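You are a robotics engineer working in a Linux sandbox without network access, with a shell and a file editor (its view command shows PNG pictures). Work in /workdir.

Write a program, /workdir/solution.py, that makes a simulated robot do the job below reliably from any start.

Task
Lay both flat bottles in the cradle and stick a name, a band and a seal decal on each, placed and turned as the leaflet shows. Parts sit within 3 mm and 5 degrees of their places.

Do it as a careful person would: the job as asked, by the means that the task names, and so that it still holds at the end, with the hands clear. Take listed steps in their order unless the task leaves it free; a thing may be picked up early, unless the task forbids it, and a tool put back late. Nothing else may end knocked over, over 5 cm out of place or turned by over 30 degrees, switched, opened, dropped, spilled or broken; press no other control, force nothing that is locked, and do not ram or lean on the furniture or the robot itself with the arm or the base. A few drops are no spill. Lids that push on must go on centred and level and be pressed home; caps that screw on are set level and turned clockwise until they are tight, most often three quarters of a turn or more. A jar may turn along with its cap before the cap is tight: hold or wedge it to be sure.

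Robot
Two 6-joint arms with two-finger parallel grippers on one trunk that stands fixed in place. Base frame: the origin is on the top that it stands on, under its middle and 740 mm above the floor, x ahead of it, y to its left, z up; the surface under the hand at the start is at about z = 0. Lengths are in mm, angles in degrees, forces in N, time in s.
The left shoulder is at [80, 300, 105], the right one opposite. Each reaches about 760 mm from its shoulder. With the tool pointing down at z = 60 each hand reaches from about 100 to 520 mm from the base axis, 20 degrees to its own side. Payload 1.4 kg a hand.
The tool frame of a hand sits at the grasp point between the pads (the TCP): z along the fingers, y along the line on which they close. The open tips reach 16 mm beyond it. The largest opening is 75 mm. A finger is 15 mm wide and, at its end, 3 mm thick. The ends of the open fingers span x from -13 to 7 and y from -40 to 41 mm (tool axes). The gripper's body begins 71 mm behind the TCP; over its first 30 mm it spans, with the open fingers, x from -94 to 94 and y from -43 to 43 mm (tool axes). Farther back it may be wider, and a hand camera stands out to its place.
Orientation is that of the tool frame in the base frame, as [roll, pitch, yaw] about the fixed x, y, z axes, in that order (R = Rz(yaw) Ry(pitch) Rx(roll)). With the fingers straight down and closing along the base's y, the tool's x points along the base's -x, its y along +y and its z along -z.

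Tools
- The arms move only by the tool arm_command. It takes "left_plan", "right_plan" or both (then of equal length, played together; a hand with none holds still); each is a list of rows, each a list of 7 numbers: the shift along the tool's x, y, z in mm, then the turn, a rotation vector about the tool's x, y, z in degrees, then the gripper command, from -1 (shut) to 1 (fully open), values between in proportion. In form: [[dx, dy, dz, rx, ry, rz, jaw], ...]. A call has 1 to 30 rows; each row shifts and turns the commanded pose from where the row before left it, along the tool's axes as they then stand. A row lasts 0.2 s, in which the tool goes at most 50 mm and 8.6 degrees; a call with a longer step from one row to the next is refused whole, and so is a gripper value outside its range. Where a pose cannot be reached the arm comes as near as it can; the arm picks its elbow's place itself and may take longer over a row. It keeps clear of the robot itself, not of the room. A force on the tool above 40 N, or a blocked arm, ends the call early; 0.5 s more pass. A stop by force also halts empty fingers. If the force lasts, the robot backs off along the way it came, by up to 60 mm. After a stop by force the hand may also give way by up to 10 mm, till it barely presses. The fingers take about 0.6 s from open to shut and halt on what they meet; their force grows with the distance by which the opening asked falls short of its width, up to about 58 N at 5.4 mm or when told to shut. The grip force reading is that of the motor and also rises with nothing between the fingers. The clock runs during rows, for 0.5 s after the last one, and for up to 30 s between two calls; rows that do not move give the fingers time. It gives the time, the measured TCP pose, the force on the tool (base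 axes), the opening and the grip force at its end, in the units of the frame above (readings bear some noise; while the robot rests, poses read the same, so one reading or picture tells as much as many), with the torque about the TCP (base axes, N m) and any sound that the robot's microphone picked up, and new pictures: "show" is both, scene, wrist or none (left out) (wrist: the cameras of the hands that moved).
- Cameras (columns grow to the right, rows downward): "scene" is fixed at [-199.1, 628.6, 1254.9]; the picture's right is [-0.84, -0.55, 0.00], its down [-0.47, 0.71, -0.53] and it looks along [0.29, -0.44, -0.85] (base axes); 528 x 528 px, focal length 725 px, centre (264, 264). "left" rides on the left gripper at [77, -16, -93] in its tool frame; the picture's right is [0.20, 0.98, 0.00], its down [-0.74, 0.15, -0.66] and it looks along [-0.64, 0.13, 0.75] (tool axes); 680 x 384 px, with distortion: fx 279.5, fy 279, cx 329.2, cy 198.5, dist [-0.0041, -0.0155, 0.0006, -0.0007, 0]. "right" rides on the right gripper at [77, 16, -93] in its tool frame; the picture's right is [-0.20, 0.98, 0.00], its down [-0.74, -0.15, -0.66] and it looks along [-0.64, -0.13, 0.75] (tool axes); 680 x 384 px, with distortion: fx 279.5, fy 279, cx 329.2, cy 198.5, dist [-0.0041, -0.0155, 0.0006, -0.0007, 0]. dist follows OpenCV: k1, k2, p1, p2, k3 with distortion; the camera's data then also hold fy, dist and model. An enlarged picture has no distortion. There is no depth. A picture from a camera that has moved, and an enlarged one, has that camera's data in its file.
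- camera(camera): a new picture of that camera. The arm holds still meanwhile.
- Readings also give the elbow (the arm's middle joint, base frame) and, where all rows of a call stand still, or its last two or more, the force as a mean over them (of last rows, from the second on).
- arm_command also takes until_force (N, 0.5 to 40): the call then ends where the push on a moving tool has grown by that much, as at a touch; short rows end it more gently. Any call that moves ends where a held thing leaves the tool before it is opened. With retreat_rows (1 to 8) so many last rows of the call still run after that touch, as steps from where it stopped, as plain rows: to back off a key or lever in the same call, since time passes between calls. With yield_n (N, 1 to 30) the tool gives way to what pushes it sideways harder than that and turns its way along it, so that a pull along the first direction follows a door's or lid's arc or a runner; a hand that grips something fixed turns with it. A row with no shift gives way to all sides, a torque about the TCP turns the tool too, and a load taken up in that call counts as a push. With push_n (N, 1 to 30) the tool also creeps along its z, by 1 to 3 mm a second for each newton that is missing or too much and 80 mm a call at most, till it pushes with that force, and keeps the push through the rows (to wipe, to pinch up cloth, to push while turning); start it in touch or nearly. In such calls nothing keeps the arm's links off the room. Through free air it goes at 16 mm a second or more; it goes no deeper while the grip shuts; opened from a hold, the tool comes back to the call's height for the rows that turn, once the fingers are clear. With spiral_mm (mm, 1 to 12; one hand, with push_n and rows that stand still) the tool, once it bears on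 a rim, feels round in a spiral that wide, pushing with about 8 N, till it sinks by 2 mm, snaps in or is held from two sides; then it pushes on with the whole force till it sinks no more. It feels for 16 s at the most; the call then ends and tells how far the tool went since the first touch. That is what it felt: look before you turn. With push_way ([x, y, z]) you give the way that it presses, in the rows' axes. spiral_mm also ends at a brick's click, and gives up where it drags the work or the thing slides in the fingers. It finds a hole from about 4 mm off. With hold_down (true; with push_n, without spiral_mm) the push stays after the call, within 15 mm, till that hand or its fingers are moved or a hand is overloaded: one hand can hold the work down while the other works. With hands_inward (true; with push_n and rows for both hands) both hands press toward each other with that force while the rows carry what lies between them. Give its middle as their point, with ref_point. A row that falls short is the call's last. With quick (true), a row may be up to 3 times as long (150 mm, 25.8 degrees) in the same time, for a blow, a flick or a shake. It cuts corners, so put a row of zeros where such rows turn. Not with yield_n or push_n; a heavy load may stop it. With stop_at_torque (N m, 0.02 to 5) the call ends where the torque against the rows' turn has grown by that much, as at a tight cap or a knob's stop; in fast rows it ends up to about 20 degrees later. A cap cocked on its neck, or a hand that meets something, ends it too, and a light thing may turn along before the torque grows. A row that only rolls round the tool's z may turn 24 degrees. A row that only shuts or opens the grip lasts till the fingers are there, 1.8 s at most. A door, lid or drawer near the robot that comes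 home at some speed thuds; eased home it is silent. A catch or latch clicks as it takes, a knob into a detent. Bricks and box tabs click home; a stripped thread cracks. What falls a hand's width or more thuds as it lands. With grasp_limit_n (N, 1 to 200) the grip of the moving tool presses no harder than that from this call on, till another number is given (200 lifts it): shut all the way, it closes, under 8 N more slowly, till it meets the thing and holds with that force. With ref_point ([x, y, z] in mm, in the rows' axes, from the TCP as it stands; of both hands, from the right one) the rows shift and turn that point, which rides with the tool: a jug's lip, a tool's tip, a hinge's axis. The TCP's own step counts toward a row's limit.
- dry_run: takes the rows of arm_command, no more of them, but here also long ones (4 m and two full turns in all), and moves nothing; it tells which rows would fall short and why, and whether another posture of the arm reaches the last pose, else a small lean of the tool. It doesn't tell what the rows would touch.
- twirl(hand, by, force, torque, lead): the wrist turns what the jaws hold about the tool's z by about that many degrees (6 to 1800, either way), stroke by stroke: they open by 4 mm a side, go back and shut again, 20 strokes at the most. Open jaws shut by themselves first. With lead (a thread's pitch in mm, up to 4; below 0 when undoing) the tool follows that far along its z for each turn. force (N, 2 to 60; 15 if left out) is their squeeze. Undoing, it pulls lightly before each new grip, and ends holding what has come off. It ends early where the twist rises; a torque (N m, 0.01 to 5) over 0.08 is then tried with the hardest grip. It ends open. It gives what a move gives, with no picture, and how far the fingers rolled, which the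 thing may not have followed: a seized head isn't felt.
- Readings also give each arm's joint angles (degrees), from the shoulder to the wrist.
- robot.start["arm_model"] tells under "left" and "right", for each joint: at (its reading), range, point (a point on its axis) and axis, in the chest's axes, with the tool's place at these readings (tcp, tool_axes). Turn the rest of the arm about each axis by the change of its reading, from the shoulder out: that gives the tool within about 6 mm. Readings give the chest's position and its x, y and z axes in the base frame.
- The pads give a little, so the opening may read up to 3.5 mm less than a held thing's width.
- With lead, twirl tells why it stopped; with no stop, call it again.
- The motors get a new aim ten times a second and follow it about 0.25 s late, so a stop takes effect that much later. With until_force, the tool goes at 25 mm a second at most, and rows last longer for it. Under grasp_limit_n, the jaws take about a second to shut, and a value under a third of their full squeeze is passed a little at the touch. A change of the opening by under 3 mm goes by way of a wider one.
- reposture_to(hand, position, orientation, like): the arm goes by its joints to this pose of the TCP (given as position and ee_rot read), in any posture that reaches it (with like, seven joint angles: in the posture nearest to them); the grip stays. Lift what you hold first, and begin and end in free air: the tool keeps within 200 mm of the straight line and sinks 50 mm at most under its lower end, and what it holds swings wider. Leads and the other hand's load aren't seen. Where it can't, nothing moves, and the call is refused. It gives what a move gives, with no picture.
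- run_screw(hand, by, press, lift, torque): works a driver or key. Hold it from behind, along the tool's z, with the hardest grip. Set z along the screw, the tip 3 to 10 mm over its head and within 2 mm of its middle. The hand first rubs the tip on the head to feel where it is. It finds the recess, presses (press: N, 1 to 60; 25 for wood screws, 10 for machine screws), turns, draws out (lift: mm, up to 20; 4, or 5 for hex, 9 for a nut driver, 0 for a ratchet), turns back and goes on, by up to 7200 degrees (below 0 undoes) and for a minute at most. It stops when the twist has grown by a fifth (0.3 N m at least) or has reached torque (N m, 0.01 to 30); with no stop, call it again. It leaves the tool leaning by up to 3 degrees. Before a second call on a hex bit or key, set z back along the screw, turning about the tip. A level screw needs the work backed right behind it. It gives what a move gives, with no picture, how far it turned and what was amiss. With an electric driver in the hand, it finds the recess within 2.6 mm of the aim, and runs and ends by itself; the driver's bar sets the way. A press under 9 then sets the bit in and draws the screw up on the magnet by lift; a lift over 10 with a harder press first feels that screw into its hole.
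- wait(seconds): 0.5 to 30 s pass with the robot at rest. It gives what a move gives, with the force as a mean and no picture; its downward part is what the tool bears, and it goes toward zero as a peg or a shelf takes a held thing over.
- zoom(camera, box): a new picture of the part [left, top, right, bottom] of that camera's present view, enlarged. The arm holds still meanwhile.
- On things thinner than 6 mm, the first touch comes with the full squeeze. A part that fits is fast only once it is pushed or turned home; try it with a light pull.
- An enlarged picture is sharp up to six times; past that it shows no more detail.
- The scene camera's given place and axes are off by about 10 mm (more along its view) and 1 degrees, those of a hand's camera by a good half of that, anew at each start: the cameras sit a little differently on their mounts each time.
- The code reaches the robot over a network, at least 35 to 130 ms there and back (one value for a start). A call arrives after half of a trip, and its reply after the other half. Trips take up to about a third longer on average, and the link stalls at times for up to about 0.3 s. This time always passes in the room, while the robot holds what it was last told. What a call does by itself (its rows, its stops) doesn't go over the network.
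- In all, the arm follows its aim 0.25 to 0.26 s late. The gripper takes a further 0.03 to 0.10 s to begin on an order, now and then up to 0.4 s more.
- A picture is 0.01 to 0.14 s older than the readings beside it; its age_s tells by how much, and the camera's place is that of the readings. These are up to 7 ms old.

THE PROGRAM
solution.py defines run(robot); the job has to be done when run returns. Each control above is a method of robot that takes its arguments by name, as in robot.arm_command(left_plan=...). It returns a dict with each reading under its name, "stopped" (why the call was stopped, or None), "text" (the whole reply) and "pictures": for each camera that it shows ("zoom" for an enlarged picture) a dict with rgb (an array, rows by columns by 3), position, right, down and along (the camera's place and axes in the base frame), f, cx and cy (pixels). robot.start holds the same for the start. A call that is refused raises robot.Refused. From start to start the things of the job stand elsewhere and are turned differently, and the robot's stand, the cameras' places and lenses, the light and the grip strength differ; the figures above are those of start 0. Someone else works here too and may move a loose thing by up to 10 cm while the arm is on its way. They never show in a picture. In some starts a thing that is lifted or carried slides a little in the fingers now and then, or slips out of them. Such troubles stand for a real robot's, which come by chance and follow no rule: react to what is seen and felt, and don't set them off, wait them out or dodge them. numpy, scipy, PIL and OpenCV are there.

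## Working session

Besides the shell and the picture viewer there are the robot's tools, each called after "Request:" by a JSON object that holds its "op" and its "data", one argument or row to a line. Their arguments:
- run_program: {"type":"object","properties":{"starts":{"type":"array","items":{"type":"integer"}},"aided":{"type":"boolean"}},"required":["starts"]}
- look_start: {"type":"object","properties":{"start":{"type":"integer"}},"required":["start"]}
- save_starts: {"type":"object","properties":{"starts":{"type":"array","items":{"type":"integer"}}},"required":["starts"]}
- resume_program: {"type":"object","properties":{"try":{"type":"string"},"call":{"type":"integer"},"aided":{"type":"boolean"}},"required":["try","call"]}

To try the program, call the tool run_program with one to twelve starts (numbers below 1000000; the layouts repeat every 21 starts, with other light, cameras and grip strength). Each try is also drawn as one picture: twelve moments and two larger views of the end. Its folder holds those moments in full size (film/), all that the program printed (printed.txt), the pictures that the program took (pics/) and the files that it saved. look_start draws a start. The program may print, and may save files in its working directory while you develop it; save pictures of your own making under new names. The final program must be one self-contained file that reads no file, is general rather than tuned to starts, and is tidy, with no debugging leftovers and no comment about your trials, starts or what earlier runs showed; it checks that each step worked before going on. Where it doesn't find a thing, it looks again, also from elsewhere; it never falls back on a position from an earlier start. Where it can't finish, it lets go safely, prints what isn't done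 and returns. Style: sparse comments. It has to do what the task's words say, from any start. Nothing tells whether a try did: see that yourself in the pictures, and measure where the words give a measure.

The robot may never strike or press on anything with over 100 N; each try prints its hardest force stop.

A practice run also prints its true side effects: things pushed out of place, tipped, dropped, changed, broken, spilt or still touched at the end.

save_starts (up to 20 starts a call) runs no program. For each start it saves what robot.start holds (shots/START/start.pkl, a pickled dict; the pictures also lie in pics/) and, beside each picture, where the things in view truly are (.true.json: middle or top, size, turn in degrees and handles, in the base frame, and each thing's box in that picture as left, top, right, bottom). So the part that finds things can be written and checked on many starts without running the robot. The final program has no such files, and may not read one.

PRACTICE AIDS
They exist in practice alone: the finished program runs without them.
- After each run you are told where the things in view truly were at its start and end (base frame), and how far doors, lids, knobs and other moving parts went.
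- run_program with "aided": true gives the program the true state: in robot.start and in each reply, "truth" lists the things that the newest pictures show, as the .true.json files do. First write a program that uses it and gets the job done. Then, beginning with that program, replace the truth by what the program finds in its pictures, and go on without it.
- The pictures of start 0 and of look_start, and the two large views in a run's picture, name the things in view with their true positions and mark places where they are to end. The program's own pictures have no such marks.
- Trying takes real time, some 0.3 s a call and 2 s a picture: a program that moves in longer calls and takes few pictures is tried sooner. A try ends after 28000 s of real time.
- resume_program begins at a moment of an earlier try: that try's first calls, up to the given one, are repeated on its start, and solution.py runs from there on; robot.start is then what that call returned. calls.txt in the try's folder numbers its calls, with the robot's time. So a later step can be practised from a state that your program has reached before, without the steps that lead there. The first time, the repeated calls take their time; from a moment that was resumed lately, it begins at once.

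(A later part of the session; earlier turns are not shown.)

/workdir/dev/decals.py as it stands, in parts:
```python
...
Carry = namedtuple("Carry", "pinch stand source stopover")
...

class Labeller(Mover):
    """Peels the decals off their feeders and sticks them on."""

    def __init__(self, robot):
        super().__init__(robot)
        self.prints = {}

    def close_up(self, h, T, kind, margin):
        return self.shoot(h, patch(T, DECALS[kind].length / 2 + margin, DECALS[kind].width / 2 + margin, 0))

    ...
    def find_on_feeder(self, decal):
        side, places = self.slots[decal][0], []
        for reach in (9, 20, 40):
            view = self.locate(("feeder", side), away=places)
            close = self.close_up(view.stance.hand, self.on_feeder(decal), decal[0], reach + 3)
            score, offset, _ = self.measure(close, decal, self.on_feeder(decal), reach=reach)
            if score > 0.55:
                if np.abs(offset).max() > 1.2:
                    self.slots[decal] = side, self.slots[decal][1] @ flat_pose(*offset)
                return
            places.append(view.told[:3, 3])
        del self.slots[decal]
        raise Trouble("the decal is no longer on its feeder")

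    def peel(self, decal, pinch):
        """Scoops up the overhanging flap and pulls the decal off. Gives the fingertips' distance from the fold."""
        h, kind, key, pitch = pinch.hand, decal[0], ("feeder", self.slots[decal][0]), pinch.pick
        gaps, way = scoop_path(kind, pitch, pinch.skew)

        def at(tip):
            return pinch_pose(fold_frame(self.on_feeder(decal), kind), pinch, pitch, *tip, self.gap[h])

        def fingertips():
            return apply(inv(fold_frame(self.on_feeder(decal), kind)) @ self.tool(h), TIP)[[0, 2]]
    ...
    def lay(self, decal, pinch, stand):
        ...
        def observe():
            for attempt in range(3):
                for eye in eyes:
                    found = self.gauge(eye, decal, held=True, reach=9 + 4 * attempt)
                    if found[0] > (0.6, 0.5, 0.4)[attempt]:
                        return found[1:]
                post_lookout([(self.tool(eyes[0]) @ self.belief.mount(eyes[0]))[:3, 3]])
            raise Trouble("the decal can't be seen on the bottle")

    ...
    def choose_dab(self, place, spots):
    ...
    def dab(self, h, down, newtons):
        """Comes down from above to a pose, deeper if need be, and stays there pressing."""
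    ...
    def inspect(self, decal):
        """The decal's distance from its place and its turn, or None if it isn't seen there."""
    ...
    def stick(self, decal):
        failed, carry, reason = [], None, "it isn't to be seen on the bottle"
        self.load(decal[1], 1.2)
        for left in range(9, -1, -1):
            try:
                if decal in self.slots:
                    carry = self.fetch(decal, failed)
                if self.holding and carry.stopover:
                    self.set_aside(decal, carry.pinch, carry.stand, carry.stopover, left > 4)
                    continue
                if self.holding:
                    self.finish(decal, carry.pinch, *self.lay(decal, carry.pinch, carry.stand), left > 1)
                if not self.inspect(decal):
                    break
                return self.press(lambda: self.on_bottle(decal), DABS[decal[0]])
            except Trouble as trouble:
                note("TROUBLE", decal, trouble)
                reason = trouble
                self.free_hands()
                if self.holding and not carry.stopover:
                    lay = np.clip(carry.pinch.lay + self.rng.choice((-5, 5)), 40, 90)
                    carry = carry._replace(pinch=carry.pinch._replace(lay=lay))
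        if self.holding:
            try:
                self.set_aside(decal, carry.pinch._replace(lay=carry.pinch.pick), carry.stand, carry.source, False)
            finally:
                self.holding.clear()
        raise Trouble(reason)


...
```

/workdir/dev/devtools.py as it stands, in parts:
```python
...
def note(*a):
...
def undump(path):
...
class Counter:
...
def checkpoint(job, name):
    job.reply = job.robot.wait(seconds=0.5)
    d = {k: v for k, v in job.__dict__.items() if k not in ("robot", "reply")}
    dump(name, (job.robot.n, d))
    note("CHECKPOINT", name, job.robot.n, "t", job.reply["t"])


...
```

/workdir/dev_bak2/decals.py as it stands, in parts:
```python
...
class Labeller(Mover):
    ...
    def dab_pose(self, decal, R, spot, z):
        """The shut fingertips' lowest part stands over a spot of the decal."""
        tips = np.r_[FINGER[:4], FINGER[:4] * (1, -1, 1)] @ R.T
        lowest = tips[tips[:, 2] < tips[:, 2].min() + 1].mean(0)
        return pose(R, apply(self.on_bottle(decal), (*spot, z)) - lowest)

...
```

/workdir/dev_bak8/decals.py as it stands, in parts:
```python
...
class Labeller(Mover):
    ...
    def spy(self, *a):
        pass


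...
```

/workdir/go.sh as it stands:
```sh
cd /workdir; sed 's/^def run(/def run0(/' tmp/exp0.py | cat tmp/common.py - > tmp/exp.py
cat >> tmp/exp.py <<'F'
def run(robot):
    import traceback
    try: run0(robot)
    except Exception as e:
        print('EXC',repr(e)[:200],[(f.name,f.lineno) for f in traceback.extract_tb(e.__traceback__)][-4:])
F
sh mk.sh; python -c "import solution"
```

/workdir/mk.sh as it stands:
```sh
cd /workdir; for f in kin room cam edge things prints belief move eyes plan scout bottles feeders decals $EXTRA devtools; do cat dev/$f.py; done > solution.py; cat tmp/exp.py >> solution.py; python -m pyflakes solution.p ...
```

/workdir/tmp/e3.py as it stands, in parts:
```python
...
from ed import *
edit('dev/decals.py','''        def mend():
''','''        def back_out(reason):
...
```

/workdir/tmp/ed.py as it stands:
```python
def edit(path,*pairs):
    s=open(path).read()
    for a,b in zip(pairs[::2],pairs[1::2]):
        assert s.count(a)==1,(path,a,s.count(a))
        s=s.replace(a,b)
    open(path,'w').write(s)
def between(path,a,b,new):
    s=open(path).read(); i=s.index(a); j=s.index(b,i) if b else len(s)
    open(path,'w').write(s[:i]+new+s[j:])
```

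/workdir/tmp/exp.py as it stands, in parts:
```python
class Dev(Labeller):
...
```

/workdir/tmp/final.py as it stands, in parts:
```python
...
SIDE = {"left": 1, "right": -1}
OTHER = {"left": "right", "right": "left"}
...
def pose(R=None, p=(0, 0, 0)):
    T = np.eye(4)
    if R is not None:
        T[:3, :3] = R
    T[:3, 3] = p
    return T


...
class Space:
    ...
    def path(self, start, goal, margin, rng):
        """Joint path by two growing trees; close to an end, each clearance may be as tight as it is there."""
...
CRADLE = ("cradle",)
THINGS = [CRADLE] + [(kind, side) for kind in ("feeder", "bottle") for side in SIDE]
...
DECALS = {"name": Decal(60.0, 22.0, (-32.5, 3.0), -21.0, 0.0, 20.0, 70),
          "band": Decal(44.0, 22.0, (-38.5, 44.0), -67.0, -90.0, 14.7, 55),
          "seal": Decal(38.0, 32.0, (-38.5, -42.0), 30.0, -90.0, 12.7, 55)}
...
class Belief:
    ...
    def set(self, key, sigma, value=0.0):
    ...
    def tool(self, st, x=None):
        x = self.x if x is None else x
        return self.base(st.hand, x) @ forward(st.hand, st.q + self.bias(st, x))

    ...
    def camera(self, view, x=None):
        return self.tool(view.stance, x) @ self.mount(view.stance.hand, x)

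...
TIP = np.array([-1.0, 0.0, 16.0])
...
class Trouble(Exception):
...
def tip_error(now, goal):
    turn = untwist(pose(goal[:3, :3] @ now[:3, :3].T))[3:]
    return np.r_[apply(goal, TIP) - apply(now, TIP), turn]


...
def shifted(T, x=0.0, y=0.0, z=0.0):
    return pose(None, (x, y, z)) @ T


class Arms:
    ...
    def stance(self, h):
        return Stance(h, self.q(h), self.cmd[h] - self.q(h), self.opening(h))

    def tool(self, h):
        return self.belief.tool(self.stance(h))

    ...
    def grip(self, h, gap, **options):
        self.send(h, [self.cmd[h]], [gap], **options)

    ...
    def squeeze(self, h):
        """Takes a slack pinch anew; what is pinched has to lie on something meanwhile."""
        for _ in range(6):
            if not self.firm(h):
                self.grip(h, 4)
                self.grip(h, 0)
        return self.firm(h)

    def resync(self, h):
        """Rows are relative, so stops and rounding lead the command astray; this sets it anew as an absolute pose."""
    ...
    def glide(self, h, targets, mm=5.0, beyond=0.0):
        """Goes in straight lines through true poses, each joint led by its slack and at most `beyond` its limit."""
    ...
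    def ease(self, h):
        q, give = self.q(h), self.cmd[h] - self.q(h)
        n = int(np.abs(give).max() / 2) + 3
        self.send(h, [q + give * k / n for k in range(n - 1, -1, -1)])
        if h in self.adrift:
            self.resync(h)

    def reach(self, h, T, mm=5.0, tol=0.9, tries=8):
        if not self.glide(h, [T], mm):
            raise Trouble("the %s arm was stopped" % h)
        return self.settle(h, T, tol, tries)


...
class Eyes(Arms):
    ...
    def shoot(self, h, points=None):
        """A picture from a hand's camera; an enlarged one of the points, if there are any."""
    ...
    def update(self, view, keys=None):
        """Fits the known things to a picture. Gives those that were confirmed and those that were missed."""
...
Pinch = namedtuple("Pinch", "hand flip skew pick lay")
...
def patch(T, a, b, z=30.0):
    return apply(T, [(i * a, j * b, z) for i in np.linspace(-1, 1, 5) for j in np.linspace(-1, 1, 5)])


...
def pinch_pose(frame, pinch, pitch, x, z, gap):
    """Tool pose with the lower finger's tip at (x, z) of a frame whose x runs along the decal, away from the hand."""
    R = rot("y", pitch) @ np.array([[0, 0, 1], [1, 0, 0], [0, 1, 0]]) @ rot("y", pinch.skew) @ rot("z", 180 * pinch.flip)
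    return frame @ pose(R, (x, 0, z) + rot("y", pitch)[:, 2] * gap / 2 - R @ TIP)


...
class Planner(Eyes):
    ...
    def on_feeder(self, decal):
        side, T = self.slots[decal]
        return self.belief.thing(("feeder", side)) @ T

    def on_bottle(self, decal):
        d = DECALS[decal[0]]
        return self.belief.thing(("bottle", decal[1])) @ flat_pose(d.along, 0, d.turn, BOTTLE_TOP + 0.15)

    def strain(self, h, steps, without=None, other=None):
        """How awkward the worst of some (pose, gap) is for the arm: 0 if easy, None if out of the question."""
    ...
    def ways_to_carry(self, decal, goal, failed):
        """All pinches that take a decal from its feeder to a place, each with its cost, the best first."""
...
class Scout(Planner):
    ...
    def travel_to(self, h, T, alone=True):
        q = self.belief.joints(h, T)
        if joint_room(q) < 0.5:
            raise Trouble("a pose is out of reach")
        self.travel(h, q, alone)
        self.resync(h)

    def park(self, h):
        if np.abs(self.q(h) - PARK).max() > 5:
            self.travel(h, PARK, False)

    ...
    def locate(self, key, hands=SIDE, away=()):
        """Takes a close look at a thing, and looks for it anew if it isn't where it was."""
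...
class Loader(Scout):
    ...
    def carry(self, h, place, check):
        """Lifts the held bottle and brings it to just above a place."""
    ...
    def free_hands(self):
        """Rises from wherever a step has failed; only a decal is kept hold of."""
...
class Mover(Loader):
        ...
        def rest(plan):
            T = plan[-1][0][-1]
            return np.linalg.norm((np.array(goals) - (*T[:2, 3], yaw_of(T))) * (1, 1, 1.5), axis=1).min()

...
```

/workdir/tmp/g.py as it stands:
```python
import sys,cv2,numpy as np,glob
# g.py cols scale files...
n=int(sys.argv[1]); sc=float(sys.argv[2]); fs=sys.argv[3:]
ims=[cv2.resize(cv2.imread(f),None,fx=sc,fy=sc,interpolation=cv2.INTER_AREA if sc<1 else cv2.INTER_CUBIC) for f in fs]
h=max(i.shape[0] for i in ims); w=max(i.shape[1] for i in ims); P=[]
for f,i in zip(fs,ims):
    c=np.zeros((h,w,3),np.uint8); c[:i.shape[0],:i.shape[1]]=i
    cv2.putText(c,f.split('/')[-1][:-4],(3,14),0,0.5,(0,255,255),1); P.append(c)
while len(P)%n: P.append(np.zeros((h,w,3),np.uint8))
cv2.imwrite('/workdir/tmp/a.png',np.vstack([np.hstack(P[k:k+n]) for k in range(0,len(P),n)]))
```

View /workdir/tmp/a.png

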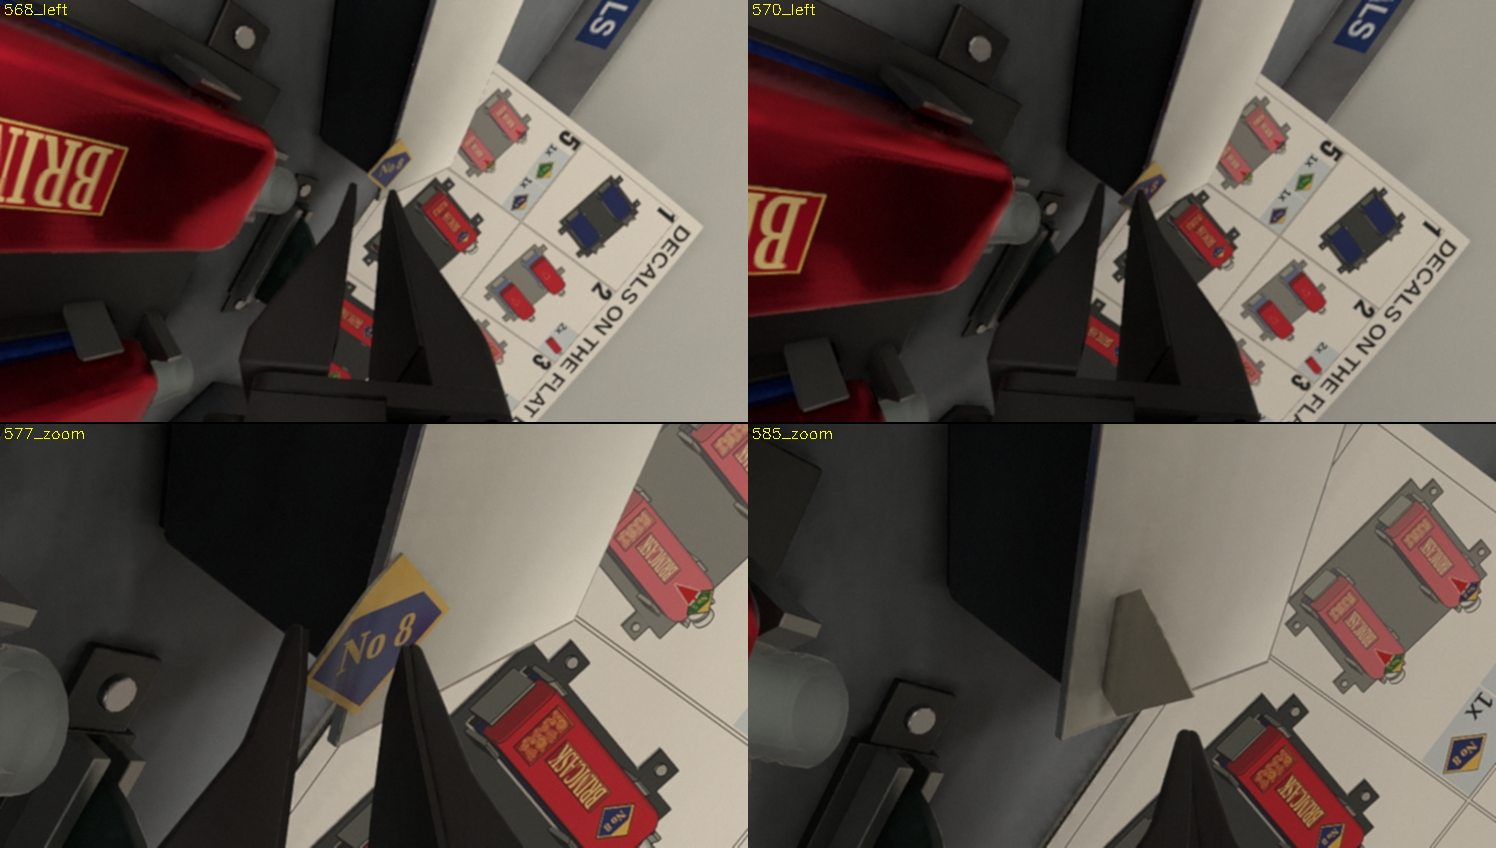

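```bash
cd /workdir; grep -c "can't be seen" runs/1[34]*/log.txt | grep -v ":0"; sed -n 1,75p dev/belief.py; grep -n "def restore" -A12 dev/devtools.py; sed -n 1,26p dev/eyes.py; grep -n "DECALS = " -B3 -A5 dev/things.py;  sed -n '528,535p' runs/146_start168/calls.txt; grep -n "FEEDER_EDGE\b" dev/things.py | head -2; grep -n "def __init__" -A6 dev/feeders.py dev/scout.py
```

```text
runs/140_start138/log.txt:10


# ---------------------------------------------------------------- where things and hands truly are

Fit = namedtuple("Fit", "x P hits surprise")
Hits = namedtuple("Hits", "good tried weakest")
TRIM = np.array([0.0, 25.0, 80.0, 75.0, 90.0, 0.0])
MASSES = [(1, (0, 0, 130), 1.3), (2, (-50, 0, 125), 1.0), (3, (-40, 0, 60), 0.45), (4, (0, 0, 0), 0.4),
          (5, (5, 0, 85), 0.7)]


def gravity_torque(hand, q):
    F, s = link_frames(hand, q), SIDE[hand]
    axes = [-s * F[0][:3, 2], F[1][:3, 1], F[2][:3, 1], F[3][:3, 1], -s * F[4][:3, 0], -s * F[5][:3, 2]]
    torque = np.zeros(6)
    for k, centre, mass in MASSES:
        p = apply(F[k], centre)
        for j in range(k + 1):
            d = p - F[j][:3, 3]
            torque[j] += 0.00981 * mass * (d[0] * axes[j][1] - d[1] * axes[j][0])
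    return torque


def tally(points):
    """Counts edge points, each given by the way it faces and by its miss; also the share of near ones for the worst way."""
    ways, miss = points[:, :2] / (np.linalg.norm(points[:, :2], axis=1)[:, None] + 1e-9), points[:, 2:]
    near, tried = (w.T @ ways + 3 * np.eye(2) for w in (ways * (miss < 2), ways))
    return Hits(int((miss < 1.1).sum()), len(points), float(np.linalg.eigvals(np.linalg.solve(tried, near)).real.min()))


class Stance:
    """An arm as its motors read it; `lag` is command less reading."""

    def __init__(self, hand, q, lag=np.zeros(6), gap=75.0):
        self.hand, self.q, self.gap = hand, q, gap
        self.read, self.load, self.push = forward(hand, q)[:3, 3], gravity_torque(hand, q), np.tanh(lag / 0.2)
        self.side = (np.tanh(self.load / (1, 0.4, 1, 0.1, 0.1, 1)) - (0, 1, 1, 1, 0, 0)) * (0, 1, 0, 1, 1, 0)


class Belief:
    """Kalman filter over the arms' errors, the cameras' mounts and the places of things."""

    def __init__(self, mounts):
        self.mounts, self.at, self.rest, self.known = mounts, {}, {}, set()
        self.x, self.P, self.prior = np.zeros(0), np.zeros((0, 0)), np.zeros(0)
        self.trim = {h: Stance(h, TRIM) for h in SIDE}
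        for h in SIDE:
            self.set((h, "base"), (1.8, 1.8, 1.8, 0.35, 0.6, 0.4), (0, 0, 0, 0, -1, 0))
            self.set((h, "joint"), (0.4, 0.6, 0.7, 3.2, 2.0, 3.0))
            self.set((h, "sag"), (0.01, 0.03, 0.07, 0.22, 0.25, 0.25), (0, 0.06, 0.03, 0.43, 0.65, 0.4))
            self.set((h, "play"), (0.06,) * 6, (-0.14, -0.05, -0.04, -0.06, -0.05, -0.07))
            self.set((h, "backlash"), (0.01, 0.22, 0.01, 0.12, 0.12, 0.01), (0, 0.15, 0, 0.08, 0.08, 0))
            self.set((h, "mount"), (4, 4, 11, 0.6, 0.6, 0.6))
            self.set((h, "now"), (0.1,) * 6)

    def set(self, key, sigma, value=0.0):
        if key not in self.at:
            n = len(self.x)
            self.at[key] = np.arange(n, n + len(sigma))
            self.x, self.P, self.prior = (np.pad(a, (0, len(sigma))) for a in (self.x, self.P, self.prior))
        i = self.at[key]
        self.x[i], self.P[i], self.P[:, i] = value, 0, 0
        self.P[i, i], self.prior[i] = np.square(sigma), sigma if key[0] in SIDE else 30
        self.known.add(key)

    def doubt(self, keep):
        """Keeps only this share of what the pictures have told, before they are gone through again."""
        P = np.linalg.inv(keep * np.linalg.inv(self.P) + (1 - keep) * np.diag(self.prior ** -2))
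        self.P = (P + P.T) / 2

    def forget(self, key):
        """The states stay in place, unused until the thing is set anew."""
        self.known.discard(key)

    def loosen(self, key, sigma):
105:def restore(cls, robot, path):
106-    n, d = undump(path)
107-    job = cls.__new__(cls)
108-    job.__dict__.update(d)
109-    job.robot, job.reply = Counter(robot, n), robot.start
110-    return job
111-
112-
113-def truth(job, word):
114-    return [(t["name"][:10], t["centre"], t["yaw"], t["tilt"]) for t in job.robot.truth if word in t["name"] and "carton" not in t["name"]]
115-
116-
117-def relative(job, decal):


# ---------------------------------------------------------------- looking

class Eyes(Arms):
    """Finds the things and keeps the belief up to date."""

    def __init__(self, robot):
        super().__init__(robot)
        self.slots = {(kind, side): (side, flat_pose(*d.on_feeder, 0, LINER_Z + 0.3))
                      for kind, d in DECALS.items() for side in SIDE}
        self.holding, self.hints, self.leaflet, self.rng = {}, {}, None, np.random.default_rng(0)

    def things(self, h=None):
        return [k for k in THINGS + [("held", h)] if k in self.belief.known]

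    def solids(self, key):
        if key == CRADLE:
            return cradle_solids([side for side in SIDE if not self.belief.rest.get(("bottle", side))])
        if key[0] == "feeder":
            return feeder_solids(key, self.stock(key[1]))
        return [Solid(key, BOTTLE, "red", 18, 16 if key[0] == "bottle" and self.belief.rest[key] else -1)]

    def stock(self, side):
        return [(kind, T) for (kind, _), (feeder, T) in self.slots.items() if feeder == side]

9-THINGS = [CRADLE] + [(kind, side) for kind in ("feeder", "bottle") for side in SIDE]
10-BED_Y, BED_Z, SEAT_X, SEAT_Z, BOTTLE_TOP = 68.0, 24.0, 3.2, 26.0, 34.0
11-LINER_Z, FEEDER_EDGE = 75.0, -40.7
12:DECALS = {"name": Decal(60.0, 22.0, (-32.5, 3.0), -21.0, 0.0, 20.0, 70),
13-          "band": Decal(44.0, 22.0, (-38.5, 44.0), -67.0, -90.0, 14.7, 55),
14-          "seal": Decal(38.0, 32.0, (-38.5, -42.0), 30.0, -90.0, 12.7, 55)}
15-FINGER = np.array([(5, 0, 16), (5, 1.8, 16), (-7, 2, 16), (-7, 0, 16),
16-                   (7, 0, -6), (7, 5.1, -6), (-19.4, 5.8, -6), (-19.4, -1.3, -6)])
17-# cuts across the bottle's body: place along it, half width, half height, radius of the corners
528 953.5 s arm_command
529 955.5 s arm_command
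530 956.3 s arm_command
531 960.0 s arm_command
532 960.1 s zoom
533 965.6 s arm_command
534 966.5 s reposture_to
535 972.1 s arm_command
11:LINER_Z, FEEDER_EDGE = 75.0, -40.7
47:    return [Solid(key, block(FEEDER_EDGE, 38.6, -64, 64, LINER_Z), "white", 25)] + [
dev/feeders.py:47:    def __init__(self, robot):
dev/feeders.py-48-        super().__init__(robot)
dev/feeders.py-49-        self.homes, self.failed, self.feeble = {}, [], []
dev/feeders.py-50-
dev/feeders.py-51-    def floor_gap(self, key, T):
dev/feeders.py-52-        """How far a feeder at T keeps from all else on the table."""
dev/feeders.py-53-        thing = self.belief.thing
```

```bash
cd /workdir; python - <<'E'
import sys; sys.path.insert(0,'tmp')
from ed import *
edit('dev/decals.py','''class Labeller(Mover):
''','''class Unseen(Trouble):
    pass


class Labeller(Mover):
''','''        for reach in (9, 20, 40):
            view = self.locate(("feeder", side), away=places)
''','''        for look, reach in enumerate((9, 20, 40, 20, 40)):
            if look == 3:
                self.smooth(decal)
            view = self.locate(("feeder", side), away=places)
''','''    def peel(self, decal, pinch):
''','''    def smooth(self, decal):
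        """Strokes flat a decal that has left the fingers half peeled and stands up on its feeder."""
        flap = DECALS[decal[0]].flap
        stroke = [(2.5 * flap + 8, 0.5 * flap), (0.5 * flap + 4, 0.5 * flap), (-0.3 * flap, 4)]
        h, R = self.choose_dab(self.on_feeder(decal), [(x, 0) for x, _ in stroke])

        def at(x, z):
            return dab_pose(self.on_feeder(decal), R, (x, 0), z)

        self.park(OTHER[h])
        self.grip(h, 0)
        self.travel_to(h, at(stroke[0][0], 2 * flap + 15))
        self.update(self.shoot(h))
        for x, z in stroke:
            self.reach(h, at(x, z), 2, 1.2, 4)
            note("stroke", self.shoot(h, patch(self.on_feeder(decal), 40, 30, 0)) and 0)
        self.dab(h, at(0, 0), 8)
        self.ease(h)
        self.glide(h, [shifted(self.tool(h), z=30)], 5)

    def peel(self, decal, pinch):
''','''raise Trouble("the decal can't be seen on the bottle")''','''raise Unseen("the decal can't be seen on the bottle")''',
'''        failed, carry, reason = [], None, "it isn't to be seen on the bottle"
''','''        failed, carry, unseen, reason = [], None, 0, "it isn't to be seen on the bottle"
''','''                reason = trouble
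                self.free_hands()
                if self.holding and not carry.stopover:
''','''                reason, unseen = trouble, unseen + isinstance(trouble, Unseen)
                self.free_hands()
                if self.holding and unseen > 1:  # the fingers are empty
                    self.holding.clear()
                    self.slots[decal], unseen = carry.source, 0
                    failed.append(carry.pinch)
                elif self.holding and not carry.stopover:
''')
E
cat > tmp/exp0.py <<'E'
def run(robot):
    n,d=undump('/workdir/runs/144_start147/bandright.pkl')
    J=Dev(Counter(robot,532)); B=J.belief; O=d['belief']
    J.prints,J.slots,J.leaflet=d['prints'],d['slots'],d['leaflet']; B.rest=dict(O.rest); J.gap['left']=0
    for k in THINGS:
        v=O.x[O.at[k]]
        if k==('feeder','left'): v=(295,105,30)
        if k==('feeder','right'): v=(243,-305,-14)
        B.set(k,(2,2,1),v)
    note('slots',J.slots.keys(),B.rest.keys())
    for h in SIDE: J.resync(h)
    J.glide('left',[shifted(J.tool('left'),z=30)],5)
    for h in SIDE:
        places=[]
        for k in (CRADLE,('bottle','left'),('feeder',h),('bottle','right'),('feeder',h)):
            try: places.append(J.locate(k,[h],places).told[:3,3])
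            except Trouble as t: note('T',t)
    decal=('seal','left')
    v=J.locate(('feeder','left')); J.close_up(v.stance.hand,J.on_feeder(decal),'seal',20)
    checkpoint(J,'ready')
    def fake(decal,failed):
        del J.fetch
        p=Pinch('left',0,0,45,45); J.park('right'); J.grip('left',0); J.holding['left']=decal,np.array([(*(TIP+(0,0,8)),13)])
        return Carry(p,5.7,J.slots.pop(decal),None)
    J.fetch=fake
    J.stick(decal); print(J.inspect(decal))
E
sh go.sh; sed -n 60,70p dev/devtools.py
```

```text
        for h in SIDE:
            out[1]["belief"].set((h, "backlash"), (0.01, 0.22, 0.01, 0.12, 0.12, 0.01))
    return out


class Counter:
    def __init__(self, robot, n=0):
        self._r, self.n, self.truth = robot, n, {}
        _ctr[0] = self

    def __getattr__(self, k):
```

Request:
{"op": "resume_program", "data": {
  "try": "146_start168",
  "call": 532
}}

```text
start 168: the program ran to its end; ended at 960 s after 0 calls; force stops 0; side effects: none; picture: runs/147_start168/film.png
truly, at the start (base frame, mm): flat red bottle middle [265.0, 335.0, 17.0], turned -60.0 degrees; band decal middle [239.0, 124.0, 75.0], turned 30.0 degrees; name decal middle [265.0, 91.0, 75.0], turned -60.0 degrees; blue seal decal middle [282.0, 49.0, 75.0], turned 30.0 degrees; flat red bottle middle [325.0, -428.0, 17.0], turned -90.0 degrees; band decal middle [217.0, -252.0, 75.0], turned -13.0 degrees; name decal middle [213.0, -293.0, 75.0], turned -103.0 degrees; green seal decal middle [197.0, -335.0, 75.0], turned -13.0 degrees; decal feeder middle [244.0, -303.0, 38.0], turned -103.0 degrees; decal squeegee middle [315.0, -60.0, 30.0], turned -90.0 degrees; leaflet middle [511.0, -38.0, 133.0], turned -97.0 degrees;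 decal feeder middle [294.0, 105.0, 38.0], turned -60.0 degrees; name decal carton middle [560.0, -390.0, 35.0], turned -87.0 degrees; seal decal carton middle [550.0, -565.0, 35.0], turned -95.0 degrees
truly, at the end (base frame, mm): flat red bottle middle [167.0, 9.0, 43.0], turned -90.0 degrees; band decal middle [100.0, 9.0, 60.0], turned -90.0 degrees; name decal middle [146.0, 9.0, 60.0], turned -91.0 degrees; blue seal decal middle [294.0, 54.0, 87.0], turned -150.0 degrees; flat red bottle middle [168.0, -127.0, 43.0], turned -90.0 degrees; band decal middle [101.0, -127.0, 60.0], turned -90.0 degrees; name decal middle [147.0, -127.0, 60.0], turned -89.0 degrees; decal feeder middle [294.0, 105.0, 38.0], turned -60.0 degrees; decal squeegee middle [315.0, -60.0, 30.0], turned -90.0 degrees; leaflet middle [511.0, -38.0, 133.0], turned -97.0 degrees; decal feeder middle [326.0, -299.0, 38.0], turned -125.0 degrees; seal decal carton middle [550.0, -565.0, 35.0], turned -95.0 degrees; name decal carton middle [560.0, -390.0, 35.0], turned -87.0 degrees
EXC KeyError('left') [('__init__', 2102), ('__init__', 1837), ('__init__', 1044), ('__init__', 875)]
```

```bash
cd /workdir; python - <<'E'
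import sys; sys.path.insert(0,'tmp')
from ed import *
edit('tmp/exp0.py','''    J=Dev(Counter(robot,532));''','''    pics={h:robot.camera(camera=h)['pictures'][h] for h in SIDE}; robot.start['pictures']=pics
    J=Dev(Counter(robot,534));''')
E
sh go.sh
```

```text
(no output)
```

Request:
{"op": "resume_program", "data": {
  "try": "146_start168",
  "call": 532
}}

```text
start 168: the program ran to its end; ended at 1213 s after 160 calls; force stops 0; side effects: none; picture: runs/148_start168/film.png
truly, at the start (base frame, mm): flat red bottle middle [265.0, 335.0, 17.0], turned -60.0 degrees; band decal middle [239.0, 124.0, 75.0], turned 30.0 degrees; name decal middle [265.0, 91.0, 75.0], turned -60.0 degrees; blue seal decal middle [282.0, 49.0, 75.0], turned 30.0 degrees; flat red bottle middle [325.0, -428.0, 17.0], turned -90.0 degrees; band decal middle [217.0, -252.0, 75.0], turned -13.0 degrees; name decal middle [213.0, -293.0, 75.0], turned -103.0 degrees; green seal decal middle [197.0, -335.0, 75.0], turned -13.0 degrees; decal feeder middle [244.0, -303.0, 38.0], turned -103.0 degrees; decal squeegee middle [315.0, -60.0, 30.0], turned -90.0 degrees; leaflet middle [511.0, -38.0, 133.0], turned -97.0 degrees; decal feeder middle [294.0, 105.0, 38.0], turned -60.0 degrees; name decal carton middle [560.0, -390.0, 35.0], turned -87.0 degrees; seal decal carton middle [550.0, -565.0, 35.0], turned -95.0 degrees
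truly, at the end (base frame, mm): flat red bottle middle [167.0, 9.0, 43.0], turned -90.0 degrees; band decal middle [100.0, 9.0, 60.0], turned -90.0 degrees; name decal middle [146.0, 9.0, 60.0], turned -91.0 degrees; blue seal decal middle [297.0, 56.0, 87.0], turned -149.0 degrees; flat red bottle middle [168.0, -127.0, 43.0], turned -90.0 degrees; band decal middle [101.0, -127.0, 60.0], turned -90.0 degrees; name decal middle [147.0, -127.0, 60.0], turned -89.0 degrees; green seal decal middle [271.0, -311.0, 75.0], turned -35.0 degrees; decal feeder middle [294.0, 105.0, 38.0], turned -60.0 degrees; decal squeegee middle [315.0, -60.0, 30.0], turned -90.0 degrees; decal feeder middle [326.0, -299.0, 38.0], turned -125.0 degrees; leaflet middle [511.0, -38.0, 133.0], turned -97.0 degrees; seal decal carton middle [550.0, -565.0, 35.0], turned -95.0 degrees; name decal carton middle [560.0, -390.0, 35.0], turned -87.0 degrees
607 TROUBLE ('seal', 'left') the decal can't be seen on the bottle
641 TROUBLE ('seal', 'left') the decal can't be seen on the bottle
683 TROUBLE ('seal', 'left') the decal is no longer on its feeder
EXC Trouble(Trouble('the decal is no longer on its feeder')) [('run', 2777), ('run0', 2774), ('stick', 2509)]
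```

```bash
cd /workdir; awk '$1>=641 && $1<=684' runs/148_start168/log.txt | grep -v "try\| fit" | cut -c1-170; ls runs/148_start168/pics | grep png | tr '\n' ' '
```

```text
641 TROUBLE ('seal', 'left') the decal can't be seen on the bottle
648 measure l ('seal', 'left') 0.11 [0. 0. 0.] 0.0 true None []
651 measure l ('seal', 'left') 0.33 [12.86 -0.22 19.95] 1.0 true None []
654 measure l ('seal', 'left') 0.3 [  5.09 -29.08  21.14] 1.0 true None []
660   settle 1 [-0.4  0.4 -1.  -0.1 -0.1  0.2]
661 stroke 0
666   settle 4 [ 0.5 -1.5 -0.6 -0.  -0.2 -0.1]
667 stroke 0
672   settle 4 [-0.  -1.   1.3  0.4 -0.3 -0. ]
673 stroke 0
675   bear [0.8, -1.1, 12.0] [ 0.   0.2 -1.6 -0.   0.1  0.1] 1
680 measure l ('seal', 'left') 0.15 [0. 0. 0.] 0.0 true None []
683 measure l ('seal', 'left') 0.21 [0. 0. 0.] 0.0 true None []
683 TROUBLE ('seal', 'left') the decal is no longer on its feeder
587_zoom.png 588_left.png 589_right.png 594_left.png 596_left.png 598_left.png 600_left.png 602_left.png 604_left.png 606_left.png 608_left.png 611_right.png 613_right.png 616_right.png 618_right.png 620_right.png 622_right.png 624_right.png 625_zoom.png 628_right.png 634_right.png 635_left.png 641_left.png 647_left.png 653_zoom.png 654_zoom.png 656_right.png 657_zoom.png 658_zoom.png 660_right.png 661_zoom.png 662_zoom.png 664_right.png 672_right.png 673_left.png 675_left.png 678_left.png 688_zoom.png 689_zoom.png 691_right.png 692_zoom.png 693_zoom.png 695_right.png 696_zoom.png 697_zoom.png 699_right.png 705_left.png 706_zoom.png 708_left.png 709_zoom.png 711_left.png 712_zoom.png 716_left.png 719_zoom.png 726_zoom.png 732_zoom.png 738_left.png 739_zoom.png 741_left.png 742_zoom.png 744_left.png 745_zoom.png 747_left.png 748_zoom.png 750_left.png 751_zoom.png 
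```

```bash
cd /workdir/runs/148_start168/pics; python /workdir/tmp/g.py 3 0.72 625_zoom.png 706_zoom.png 709_zoom.png 712_zoom.png 719_zoom.png 726_zoom.png 732_zoom.png 739_zoom.png 742_zoom.png
```

```text
(no output)
```

View /workdir/tmp/a.png

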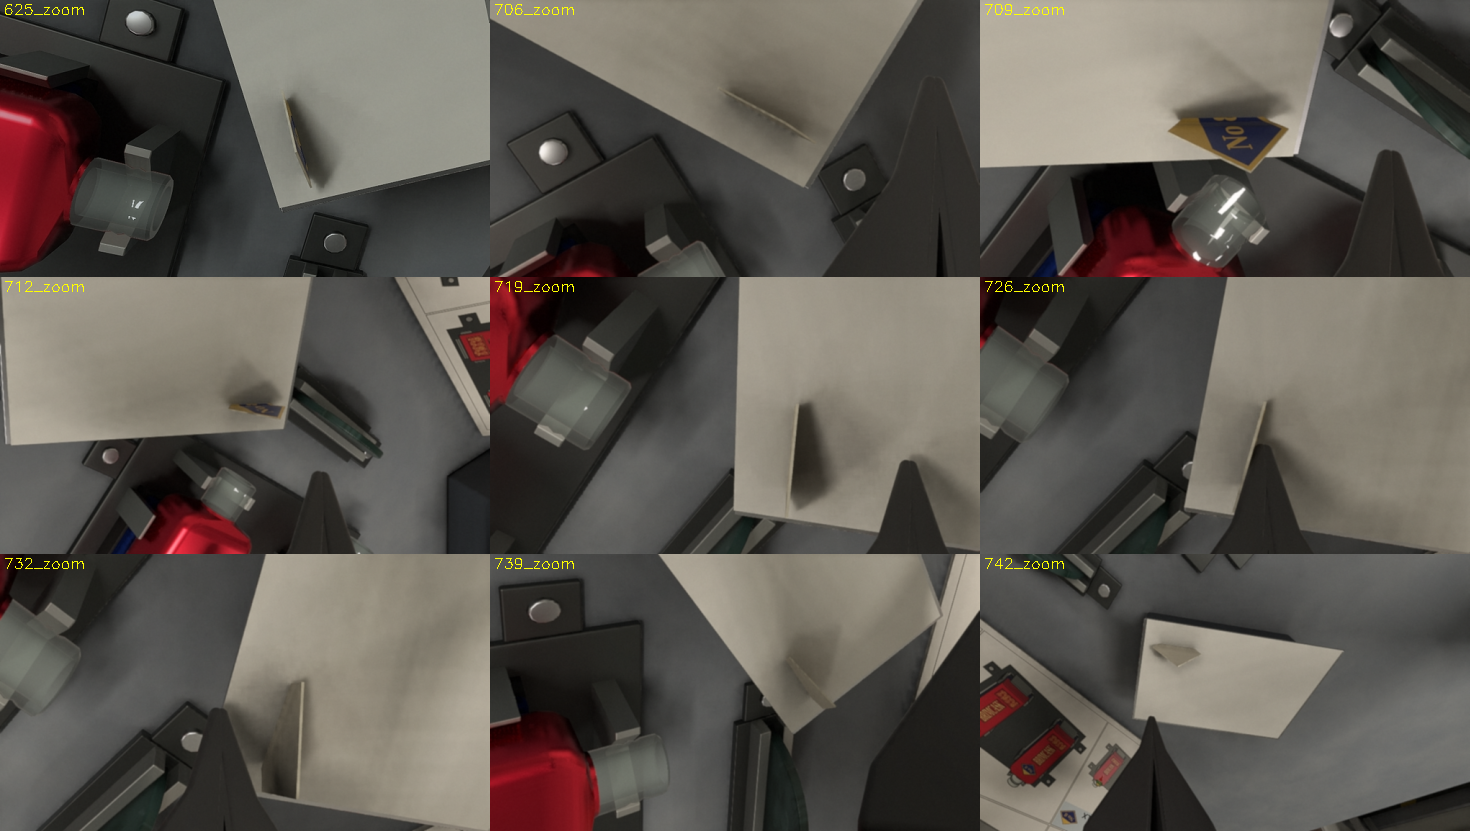

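```bash
cd /workdir; cp dev_bak13/decals.py tmp/decals_v1.py; python - <<'E'
import sys; sys.path.insert(0,'tmp')
from ed import *
between('tmp/exp0.py',"    def fake(","    J.stick(decal)","""    flap=DECALS['seal'].flap
    def frame(): return J.on_feeder(decal)@pose(None,(flap,0,0))
    for cost,p in J.ways_to_carry(decal,J.on_bottle(decal),[]):
        if p.skew: continue
        if J.strain(p.hand,[(pinch_pose(frame(),p,90,-7,z,14),14) for z in (23,60)],decal) is not None: break
    note('pinch',cost,p); h=p.hand
    def at(z): return pinch_pose(frame(),p,90,-J.gap[h]/2,z,J.gap[h])
    J.park(OTHER[h]); J.grip(h,14); J.travel_to(h,at(55))
    for z in (55,38,22):
        J.update(J.shoot(h)); J.reach(h,at(z),3,1.0,5)
    J.spy('down',decal,h)
    J.grip(h,0,grasp_limit_n=6); J.grip(h,0,grasp_limit_n=200); note(J.squeeze(h)); J.spy('shut',decal,h)
    for z in (26,30,35,40,50,60):
        J.glide(h,[at(z)],2); J.spy('z%d'%z,decal,h); note(tip_error(J.tool(h),at(z)).round(1))
    return
""")
E
sh go.sh
```

```text
(no output)
```

Request:
{"op": "resume_program", "data": {
  "try": "146_start168",
  "call": 532,
  "aided": true
}}

```text
start 168: the program ran to its end; ended at 1078 s after 69 calls; force stops 0; side effects: none; picture: runs/149_start168/film.png
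truly, at the start (base frame, mm): flat red bottle middle [265.0, 335.0, 17.0], turned -60.0 degrees; band decal middle [239.0, 124.0, 75.0], turned 30.0 degrees; name decal middle [265.0, 91.0, 75.0], turned -60.0 degrees; blue seal decal middle [282.0, 49.0, 75.0], turned 30.0 degrees; flat red bottle middle [325.0, -428.0, 17.0], turned -90.0 degrees; band decal middle [217.0, -252.0, 75.0], turned -13.0 degrees; name decal middle [213.0, -293.0, 75.0], turned -103.0 degrees; green seal decal middle [197.0, -335.0, 75.0], turned -13.0 degrees; decal feeder middle [244.0, -303.0, 38.0], turned -103.0 degrees; decal squeegee middle [315.0, -60.0, 30.0], turned -90.0 degrees; leaflet middle [511.0, -38.0, 133.0], turned -97.0 degrees; decal feeder middle [294.0, 105.0, 38.0], turned -60.0 degrees; name decal carton middle [560.0, -390.0, 35.0], turned -87.0 degrees; seal decal carton middle [550.0, -565.0, 35.0], turned -95.0 degrees
truly, at the end (base frame, mm): flat red bottle middle [167.0, 9.0, 43.0], turned -90.0 degrees; band decal middle [100.0, 9.0, 60.0], turned -90.0 degrees; name decal middle [146.0, 9.0, 60.0], turned -91.0 degrees; blue seal decal middle [291.0, 54.0, 87.0], turned -151.0 degrees; flat red bottle middle [168.0, -127.0, 43.0], turned -90.0 degrees; band decal middle [101.0, -127.0, 60.0], turned -90.0 degrees; name decal middle [147.0, -127.0, 60.0], turned -89.0 degrees; green seal decal middle [271.0, -311.0, 75.0], turned -35.0 degrees; decal feeder middle [292.0, 105.0, 38.0], turned -61.0 degrees; decal squeegee middle [315.0, -60.0, 30.0], turned -90.0 degrees; leaflet middle [511.0, -38.0, 133.0], turned -97.0 degrees; decal feeder middle [326.0, -299.0, 38.0], turned -125.0 degrees; seal decal carton middle [550.0, -565.0, 35.0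], turned -95.0 degrees; name decal carton middle [560.0, -390.0, 35.0], turned -87.0 degrees
586 TROUBLE slack pinch 0.2
```

```bash
cd /workdir; d=$(ls -d runs/*_start168 | tail -1); awk '$1>=566' $d/log.txt | grep -v "try\| fit" | cut -c1-200; ls $d/ov | grep spy; python tmp/g.py 4 0.55 $d/ov/*spy*
```

```text
572 CHECKPOINT ready 572 t 1035.4
572 pinch 2.612275039577611 Pinch(hand='left', flip=0, skew=0, pick=45, lay=45)
578   settle 0 [ 0.7 -0.7 -0.3  0.   0.2 -0.1]
580   settle 0 [-0.1  0.6 -0.2 -0.1  0.   0. ]
583   settle 1 [-0.1  0.3  0.  -0.1 -0.   0.1]
584 spy down ([295, 55, 87], -150.0, 95) gap 14.1 tip [293.5  55.3  97.3] F [0.5, 0.9, -1.1]
585 WEAK left 0.2 4.8 6
586 WEAK left 0.2 4.7 200
586 TROUBLE slack pinch 0.2
588 True
589 spy shut ([295, 55, 87], -150.0, 102) gap 0.0 tip [294.3  55.3  96.9] F [-0.5, -0.1, 0.2]
591 spy z26 ([295, 55, 87], -149.0, 91) gap 0.0 tip [292.1  55.   97.6] F [0.1, 0.5, -3.9]
591 [ 1.8  0.3  3.7 -0.1 -0.7  0.1]
593 spy z30 ([295, 55, 87], -152.0, 92) gap 0.0 tip [292.1  54.7  98.1] F [-1.2, 2.8, -9.6]
593 [ 1.8  0.6  7.2 -0.3 -0.6  0.2]
595 spy z35 ([296, 55, 88], 42.0, 90) gap 0.0 tip [292.6  55.3  98.9] F [-1.5, 1.2, -10.3]
595 [ 1.3  0.  11.4 -0.7 -1.   0.1]
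597 spy z40 ([297, 56, 89], -149.0, 91) gap 0.0 tip [293.9  56.  100.6] F [-1.1, 1.7, -11.1]
597 [ 0.  -0.7 14.7 -1.  -1.1 -0. ]
599 spy z50 ([303, 60, 94], 31.0, 86) gap 0.0 tip [298.5  58.4 107.2] F [-0.6, 3.4, -14.2]
599 [-4.7 -3.1 18.1 -1.8 -0.4 -0.2]
601 spy z60 ([291, 54, 87], -151.0, 95) gap 0.0 tip [296.6  55.  134.1] F [1.3, 0.6, -0.6]
601 [-2.8  0.3  1.2 -0.2  0.3 -0.1]
584spy_down.jpg
589spy_shut.jpg
591spy_z26.jpg
593spy_z30.jpg
595spy_z35.jpg
597spy_z40.jpg
599spy_z50.jpg
601spy_z60.jpg
```

View /workdir/tmp/a.png

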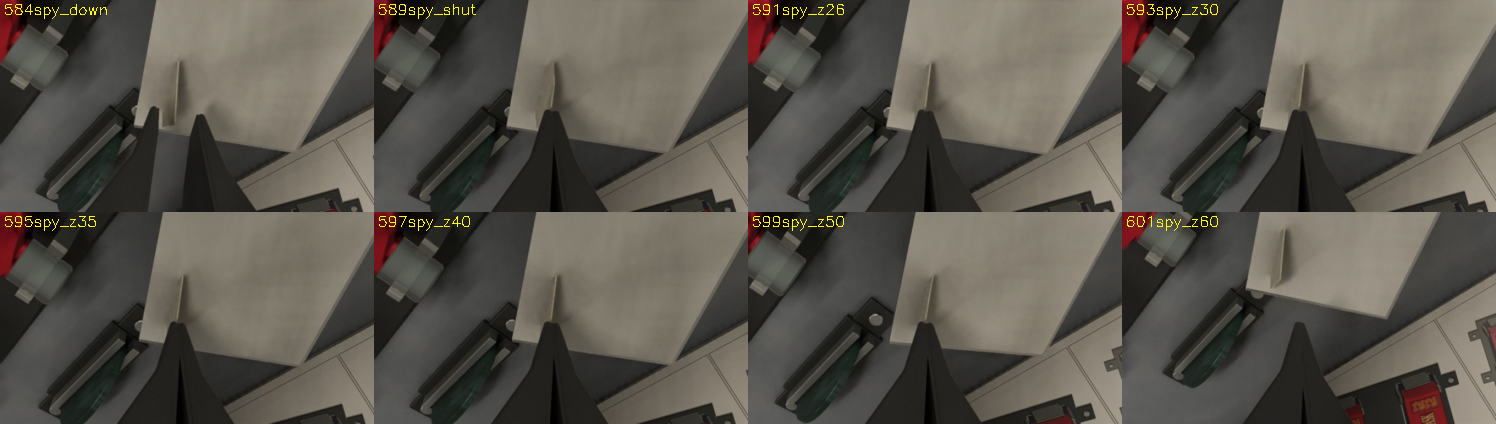

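```bash
cd /workdir; cat > tmp/q33.py <<'E'
import glob,re
for f in sorted(glob.glob('runs/1[34][0-9]_start*/log.txt')):
    r=int(f.split('/')[1][:3])
    if r<139 or r>144: continue
    cur=None
    for l in open(f):
        m=re.match(r"(\d+) \('(\w+)', '(\w+)'\) [\d.]+ Pinch\(hand='(\w+)', flip=(\d), skew=(-?\d+), pick=(\d+)",l)
        if m: cur=[f.split('/')[1],m[4][0],m[5],m[6],m[7]] if m[2]=='seal' else None
        elif cur and ' mend ' in l: cur+=l.split()[:1]+l.split()[2:6]
        elif cur and ' stand ' in l: print(*cur,'|',re.sub(r'\s+',' ',l.split('stand')[1])[:20]); cur=None
E
python tmp/q33.py | sort -k7,7n | awk 'NR<=22 || NR%5==0'; ls runs/144_start175/pics | grep -E "^6[5-9].*png" | tr '\n' ' '; ls runs/144_start147/pics | grep -E "^5[4-8].*png" | tr '\n' ' '
```

```text
140_start154 r 1 45 50 720 0.12 2.0 0.0 3.0 |  [-5.24 5.72] 7.7466
144_start147 l 1 -30 30 609 0.15 2.0 0.0 4.5 |  [-3.77 4.46] 5.4974
144_start175 r 0 30 45 630 0.3 0.9 1.1 6.3 |  [-2.03 5.3 ] 5.1870
139_start126 l 1 -30 30 602 0.34 -0.3 0.2 6.9 |  [-4.19 3.21] 5.2296
139_start141 r 0 30 40 704 0.39 1.0 -0.1 4.8 |  [-4.49 3.97] 5.9963
139_start133 l 1 -30 40 674 0.46 -0.0 -0.2 4.9 |  [-4.69 3.8 ] 6.0353
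139_start134 l 1 -15 30 726 0.49 -1.0 0.2 9.0 |  [-2.69 2.09] 3.3736
144_start150 l 1 -15 35 778 0.49 0.3 0.4 8.1 |  [-0.35 5.68] 3.5453
139_start135 l 1 -15 35 802 0.5 1.1 -0.1 6.5 |  [-0.91 4.75] 3.4683
139_start128 l 1 -15 35 694 0.51 1.5 -0.1 7.1 |  [-0.3 7.49] 4.54233
139_start129 l 1 -15 35 795 0.52 2.0 -0.2 5.2 |  [-1.83 5.99] 7.5394
140_start136 l 1 -15 35 694 0.52 2.2 -0.3 6.4 |  [-1.07 3.26] 6.3384
140_start162 l 1 -15 35 797 0.53 1.7 -0.2 5.9 |  [-1.95 2.13] 2.8189
144_start151 l 1 -15 40 661 0.54 0.8 -0.3 6.3 |  [1.58 7.2 ] 3.41639
140_start143 l 0 15 40 610 0.55 1.0 0.0 5.2 |  [-3.4 3.71] 4.99207
139_start130 l 1 -15 40 653 0.56 1.3 -0.2 6.7 |  [-1.35 7.07] 5.5774
140_start145 l 1 -15 30 720 0.58 0.4 0.2 8.5 |  [-2.51 1.2 ] 2.7720
140_start154 l 1 -15 40 860 0.58 1.4 -0.1 5.6 |  [-1.35 3.8 ] 3.4756
144_start149 l 1 -15 40 734 0.58 1.7 -0.3 5.3 |  [-0.17 3.02] 2.0709
140_start136 l 0 0 40 593 0.59 2.3 -0.1 5.3 |  [-1.15 5.2 ] 7.3979
144_start156 l 1 -15 35 789 0.6 1.7 -0.3 5.3 |  [-1.77 2.28] 2.7584
139_start131 l 0 15 40 508 0.62 1.0 0.2 6.2 |  [-2.6 3.18] 4.03664
144_start151 l 1 0 45 577 0.62 1.5 -0.3 5.4 |  [-2.32 3.28] 3.9603
140_start144 l 1 0 45 611 0.64 -0.9 -0.3 7.9 |  [-3.67 3.19] 4.8472
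140_start143 l 0 0 45 711 0.65 2.0 -0.2 4.8 |  [-2.29 5.12] 7.9314
140_start154 l 1 0 30 782 0.66 0.6 -0.0 6.5 |  [-3.34 3.53] 4.6555
140_start139 l 0 0 50 659 0.67 1.1 -0.1 4.7 |  [-3.82 5.85] 6.9317
139_start125 l 1 0 50 617 0.69 0.9 -0.3 5.8 |  [-2.69 5.26] 5.7570
139_start125 l 0 0 40 697 0.7 1.8 0.0 4.4 |  [-3.31 3.69] 4.9033
139_start141 l 0 0 40 618 0.71 1.1 0.1 6.1 |  [-1.91 2.49] 3.0630
140_start142 l 0 0 30 609 0.73 1.3 -0.0 7.8 |  [-3.63 2.22] 4.2555
144_start152 l 0 0 35 598 0.77 2.0 -0.2 4.6 |  [-0.78 7.7 ] 8.0838
650_right.png 662_zoom.png 669_right.png 670_zoom.png 672_right.png 677_right.png 679_right.png 681_right.png 687_zoom.png 697_right.png 699_right.png 558_left.png 560_left.png 561_zoom.png 565_left.png 567_left.png 569_left.png 573_zoom.png 577_zoom.png 581_right.png 582_left.png 586_left.png 
```

```bash
cd /workdir; for r in 139_start126:602 139_start141:704 139_start133:674 144_start147:609; do d=runs/${r%:*}; ls $d/pics | grep zoom.png | awk -v c=${r#*:} -F_ '$1>c+35 && $1<c+85' | tr '\n' ' '; echo; done; python tmp/g.py 3 0.72 runs/146_start168/pics/577_zoom.png runs/144_start175/pics/687_zoom.png runs/144_start147/pics/573_zoom.png runs/146_start168/pics/585_zoom.png runs/144_start175/pics/681_right.png runs/144_start147/pics/577_zoom.png
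```

```text
655_zoom.png 659_zoom.png 677_zoom.png 
748_zoom.png 762_zoom.png 766_zoom.png 781_zoom.png 
716_zoom.png 731_zoom.png 735_zoom.png 
663_zoom.png 667_zoom.png 683_zoom.png 
```

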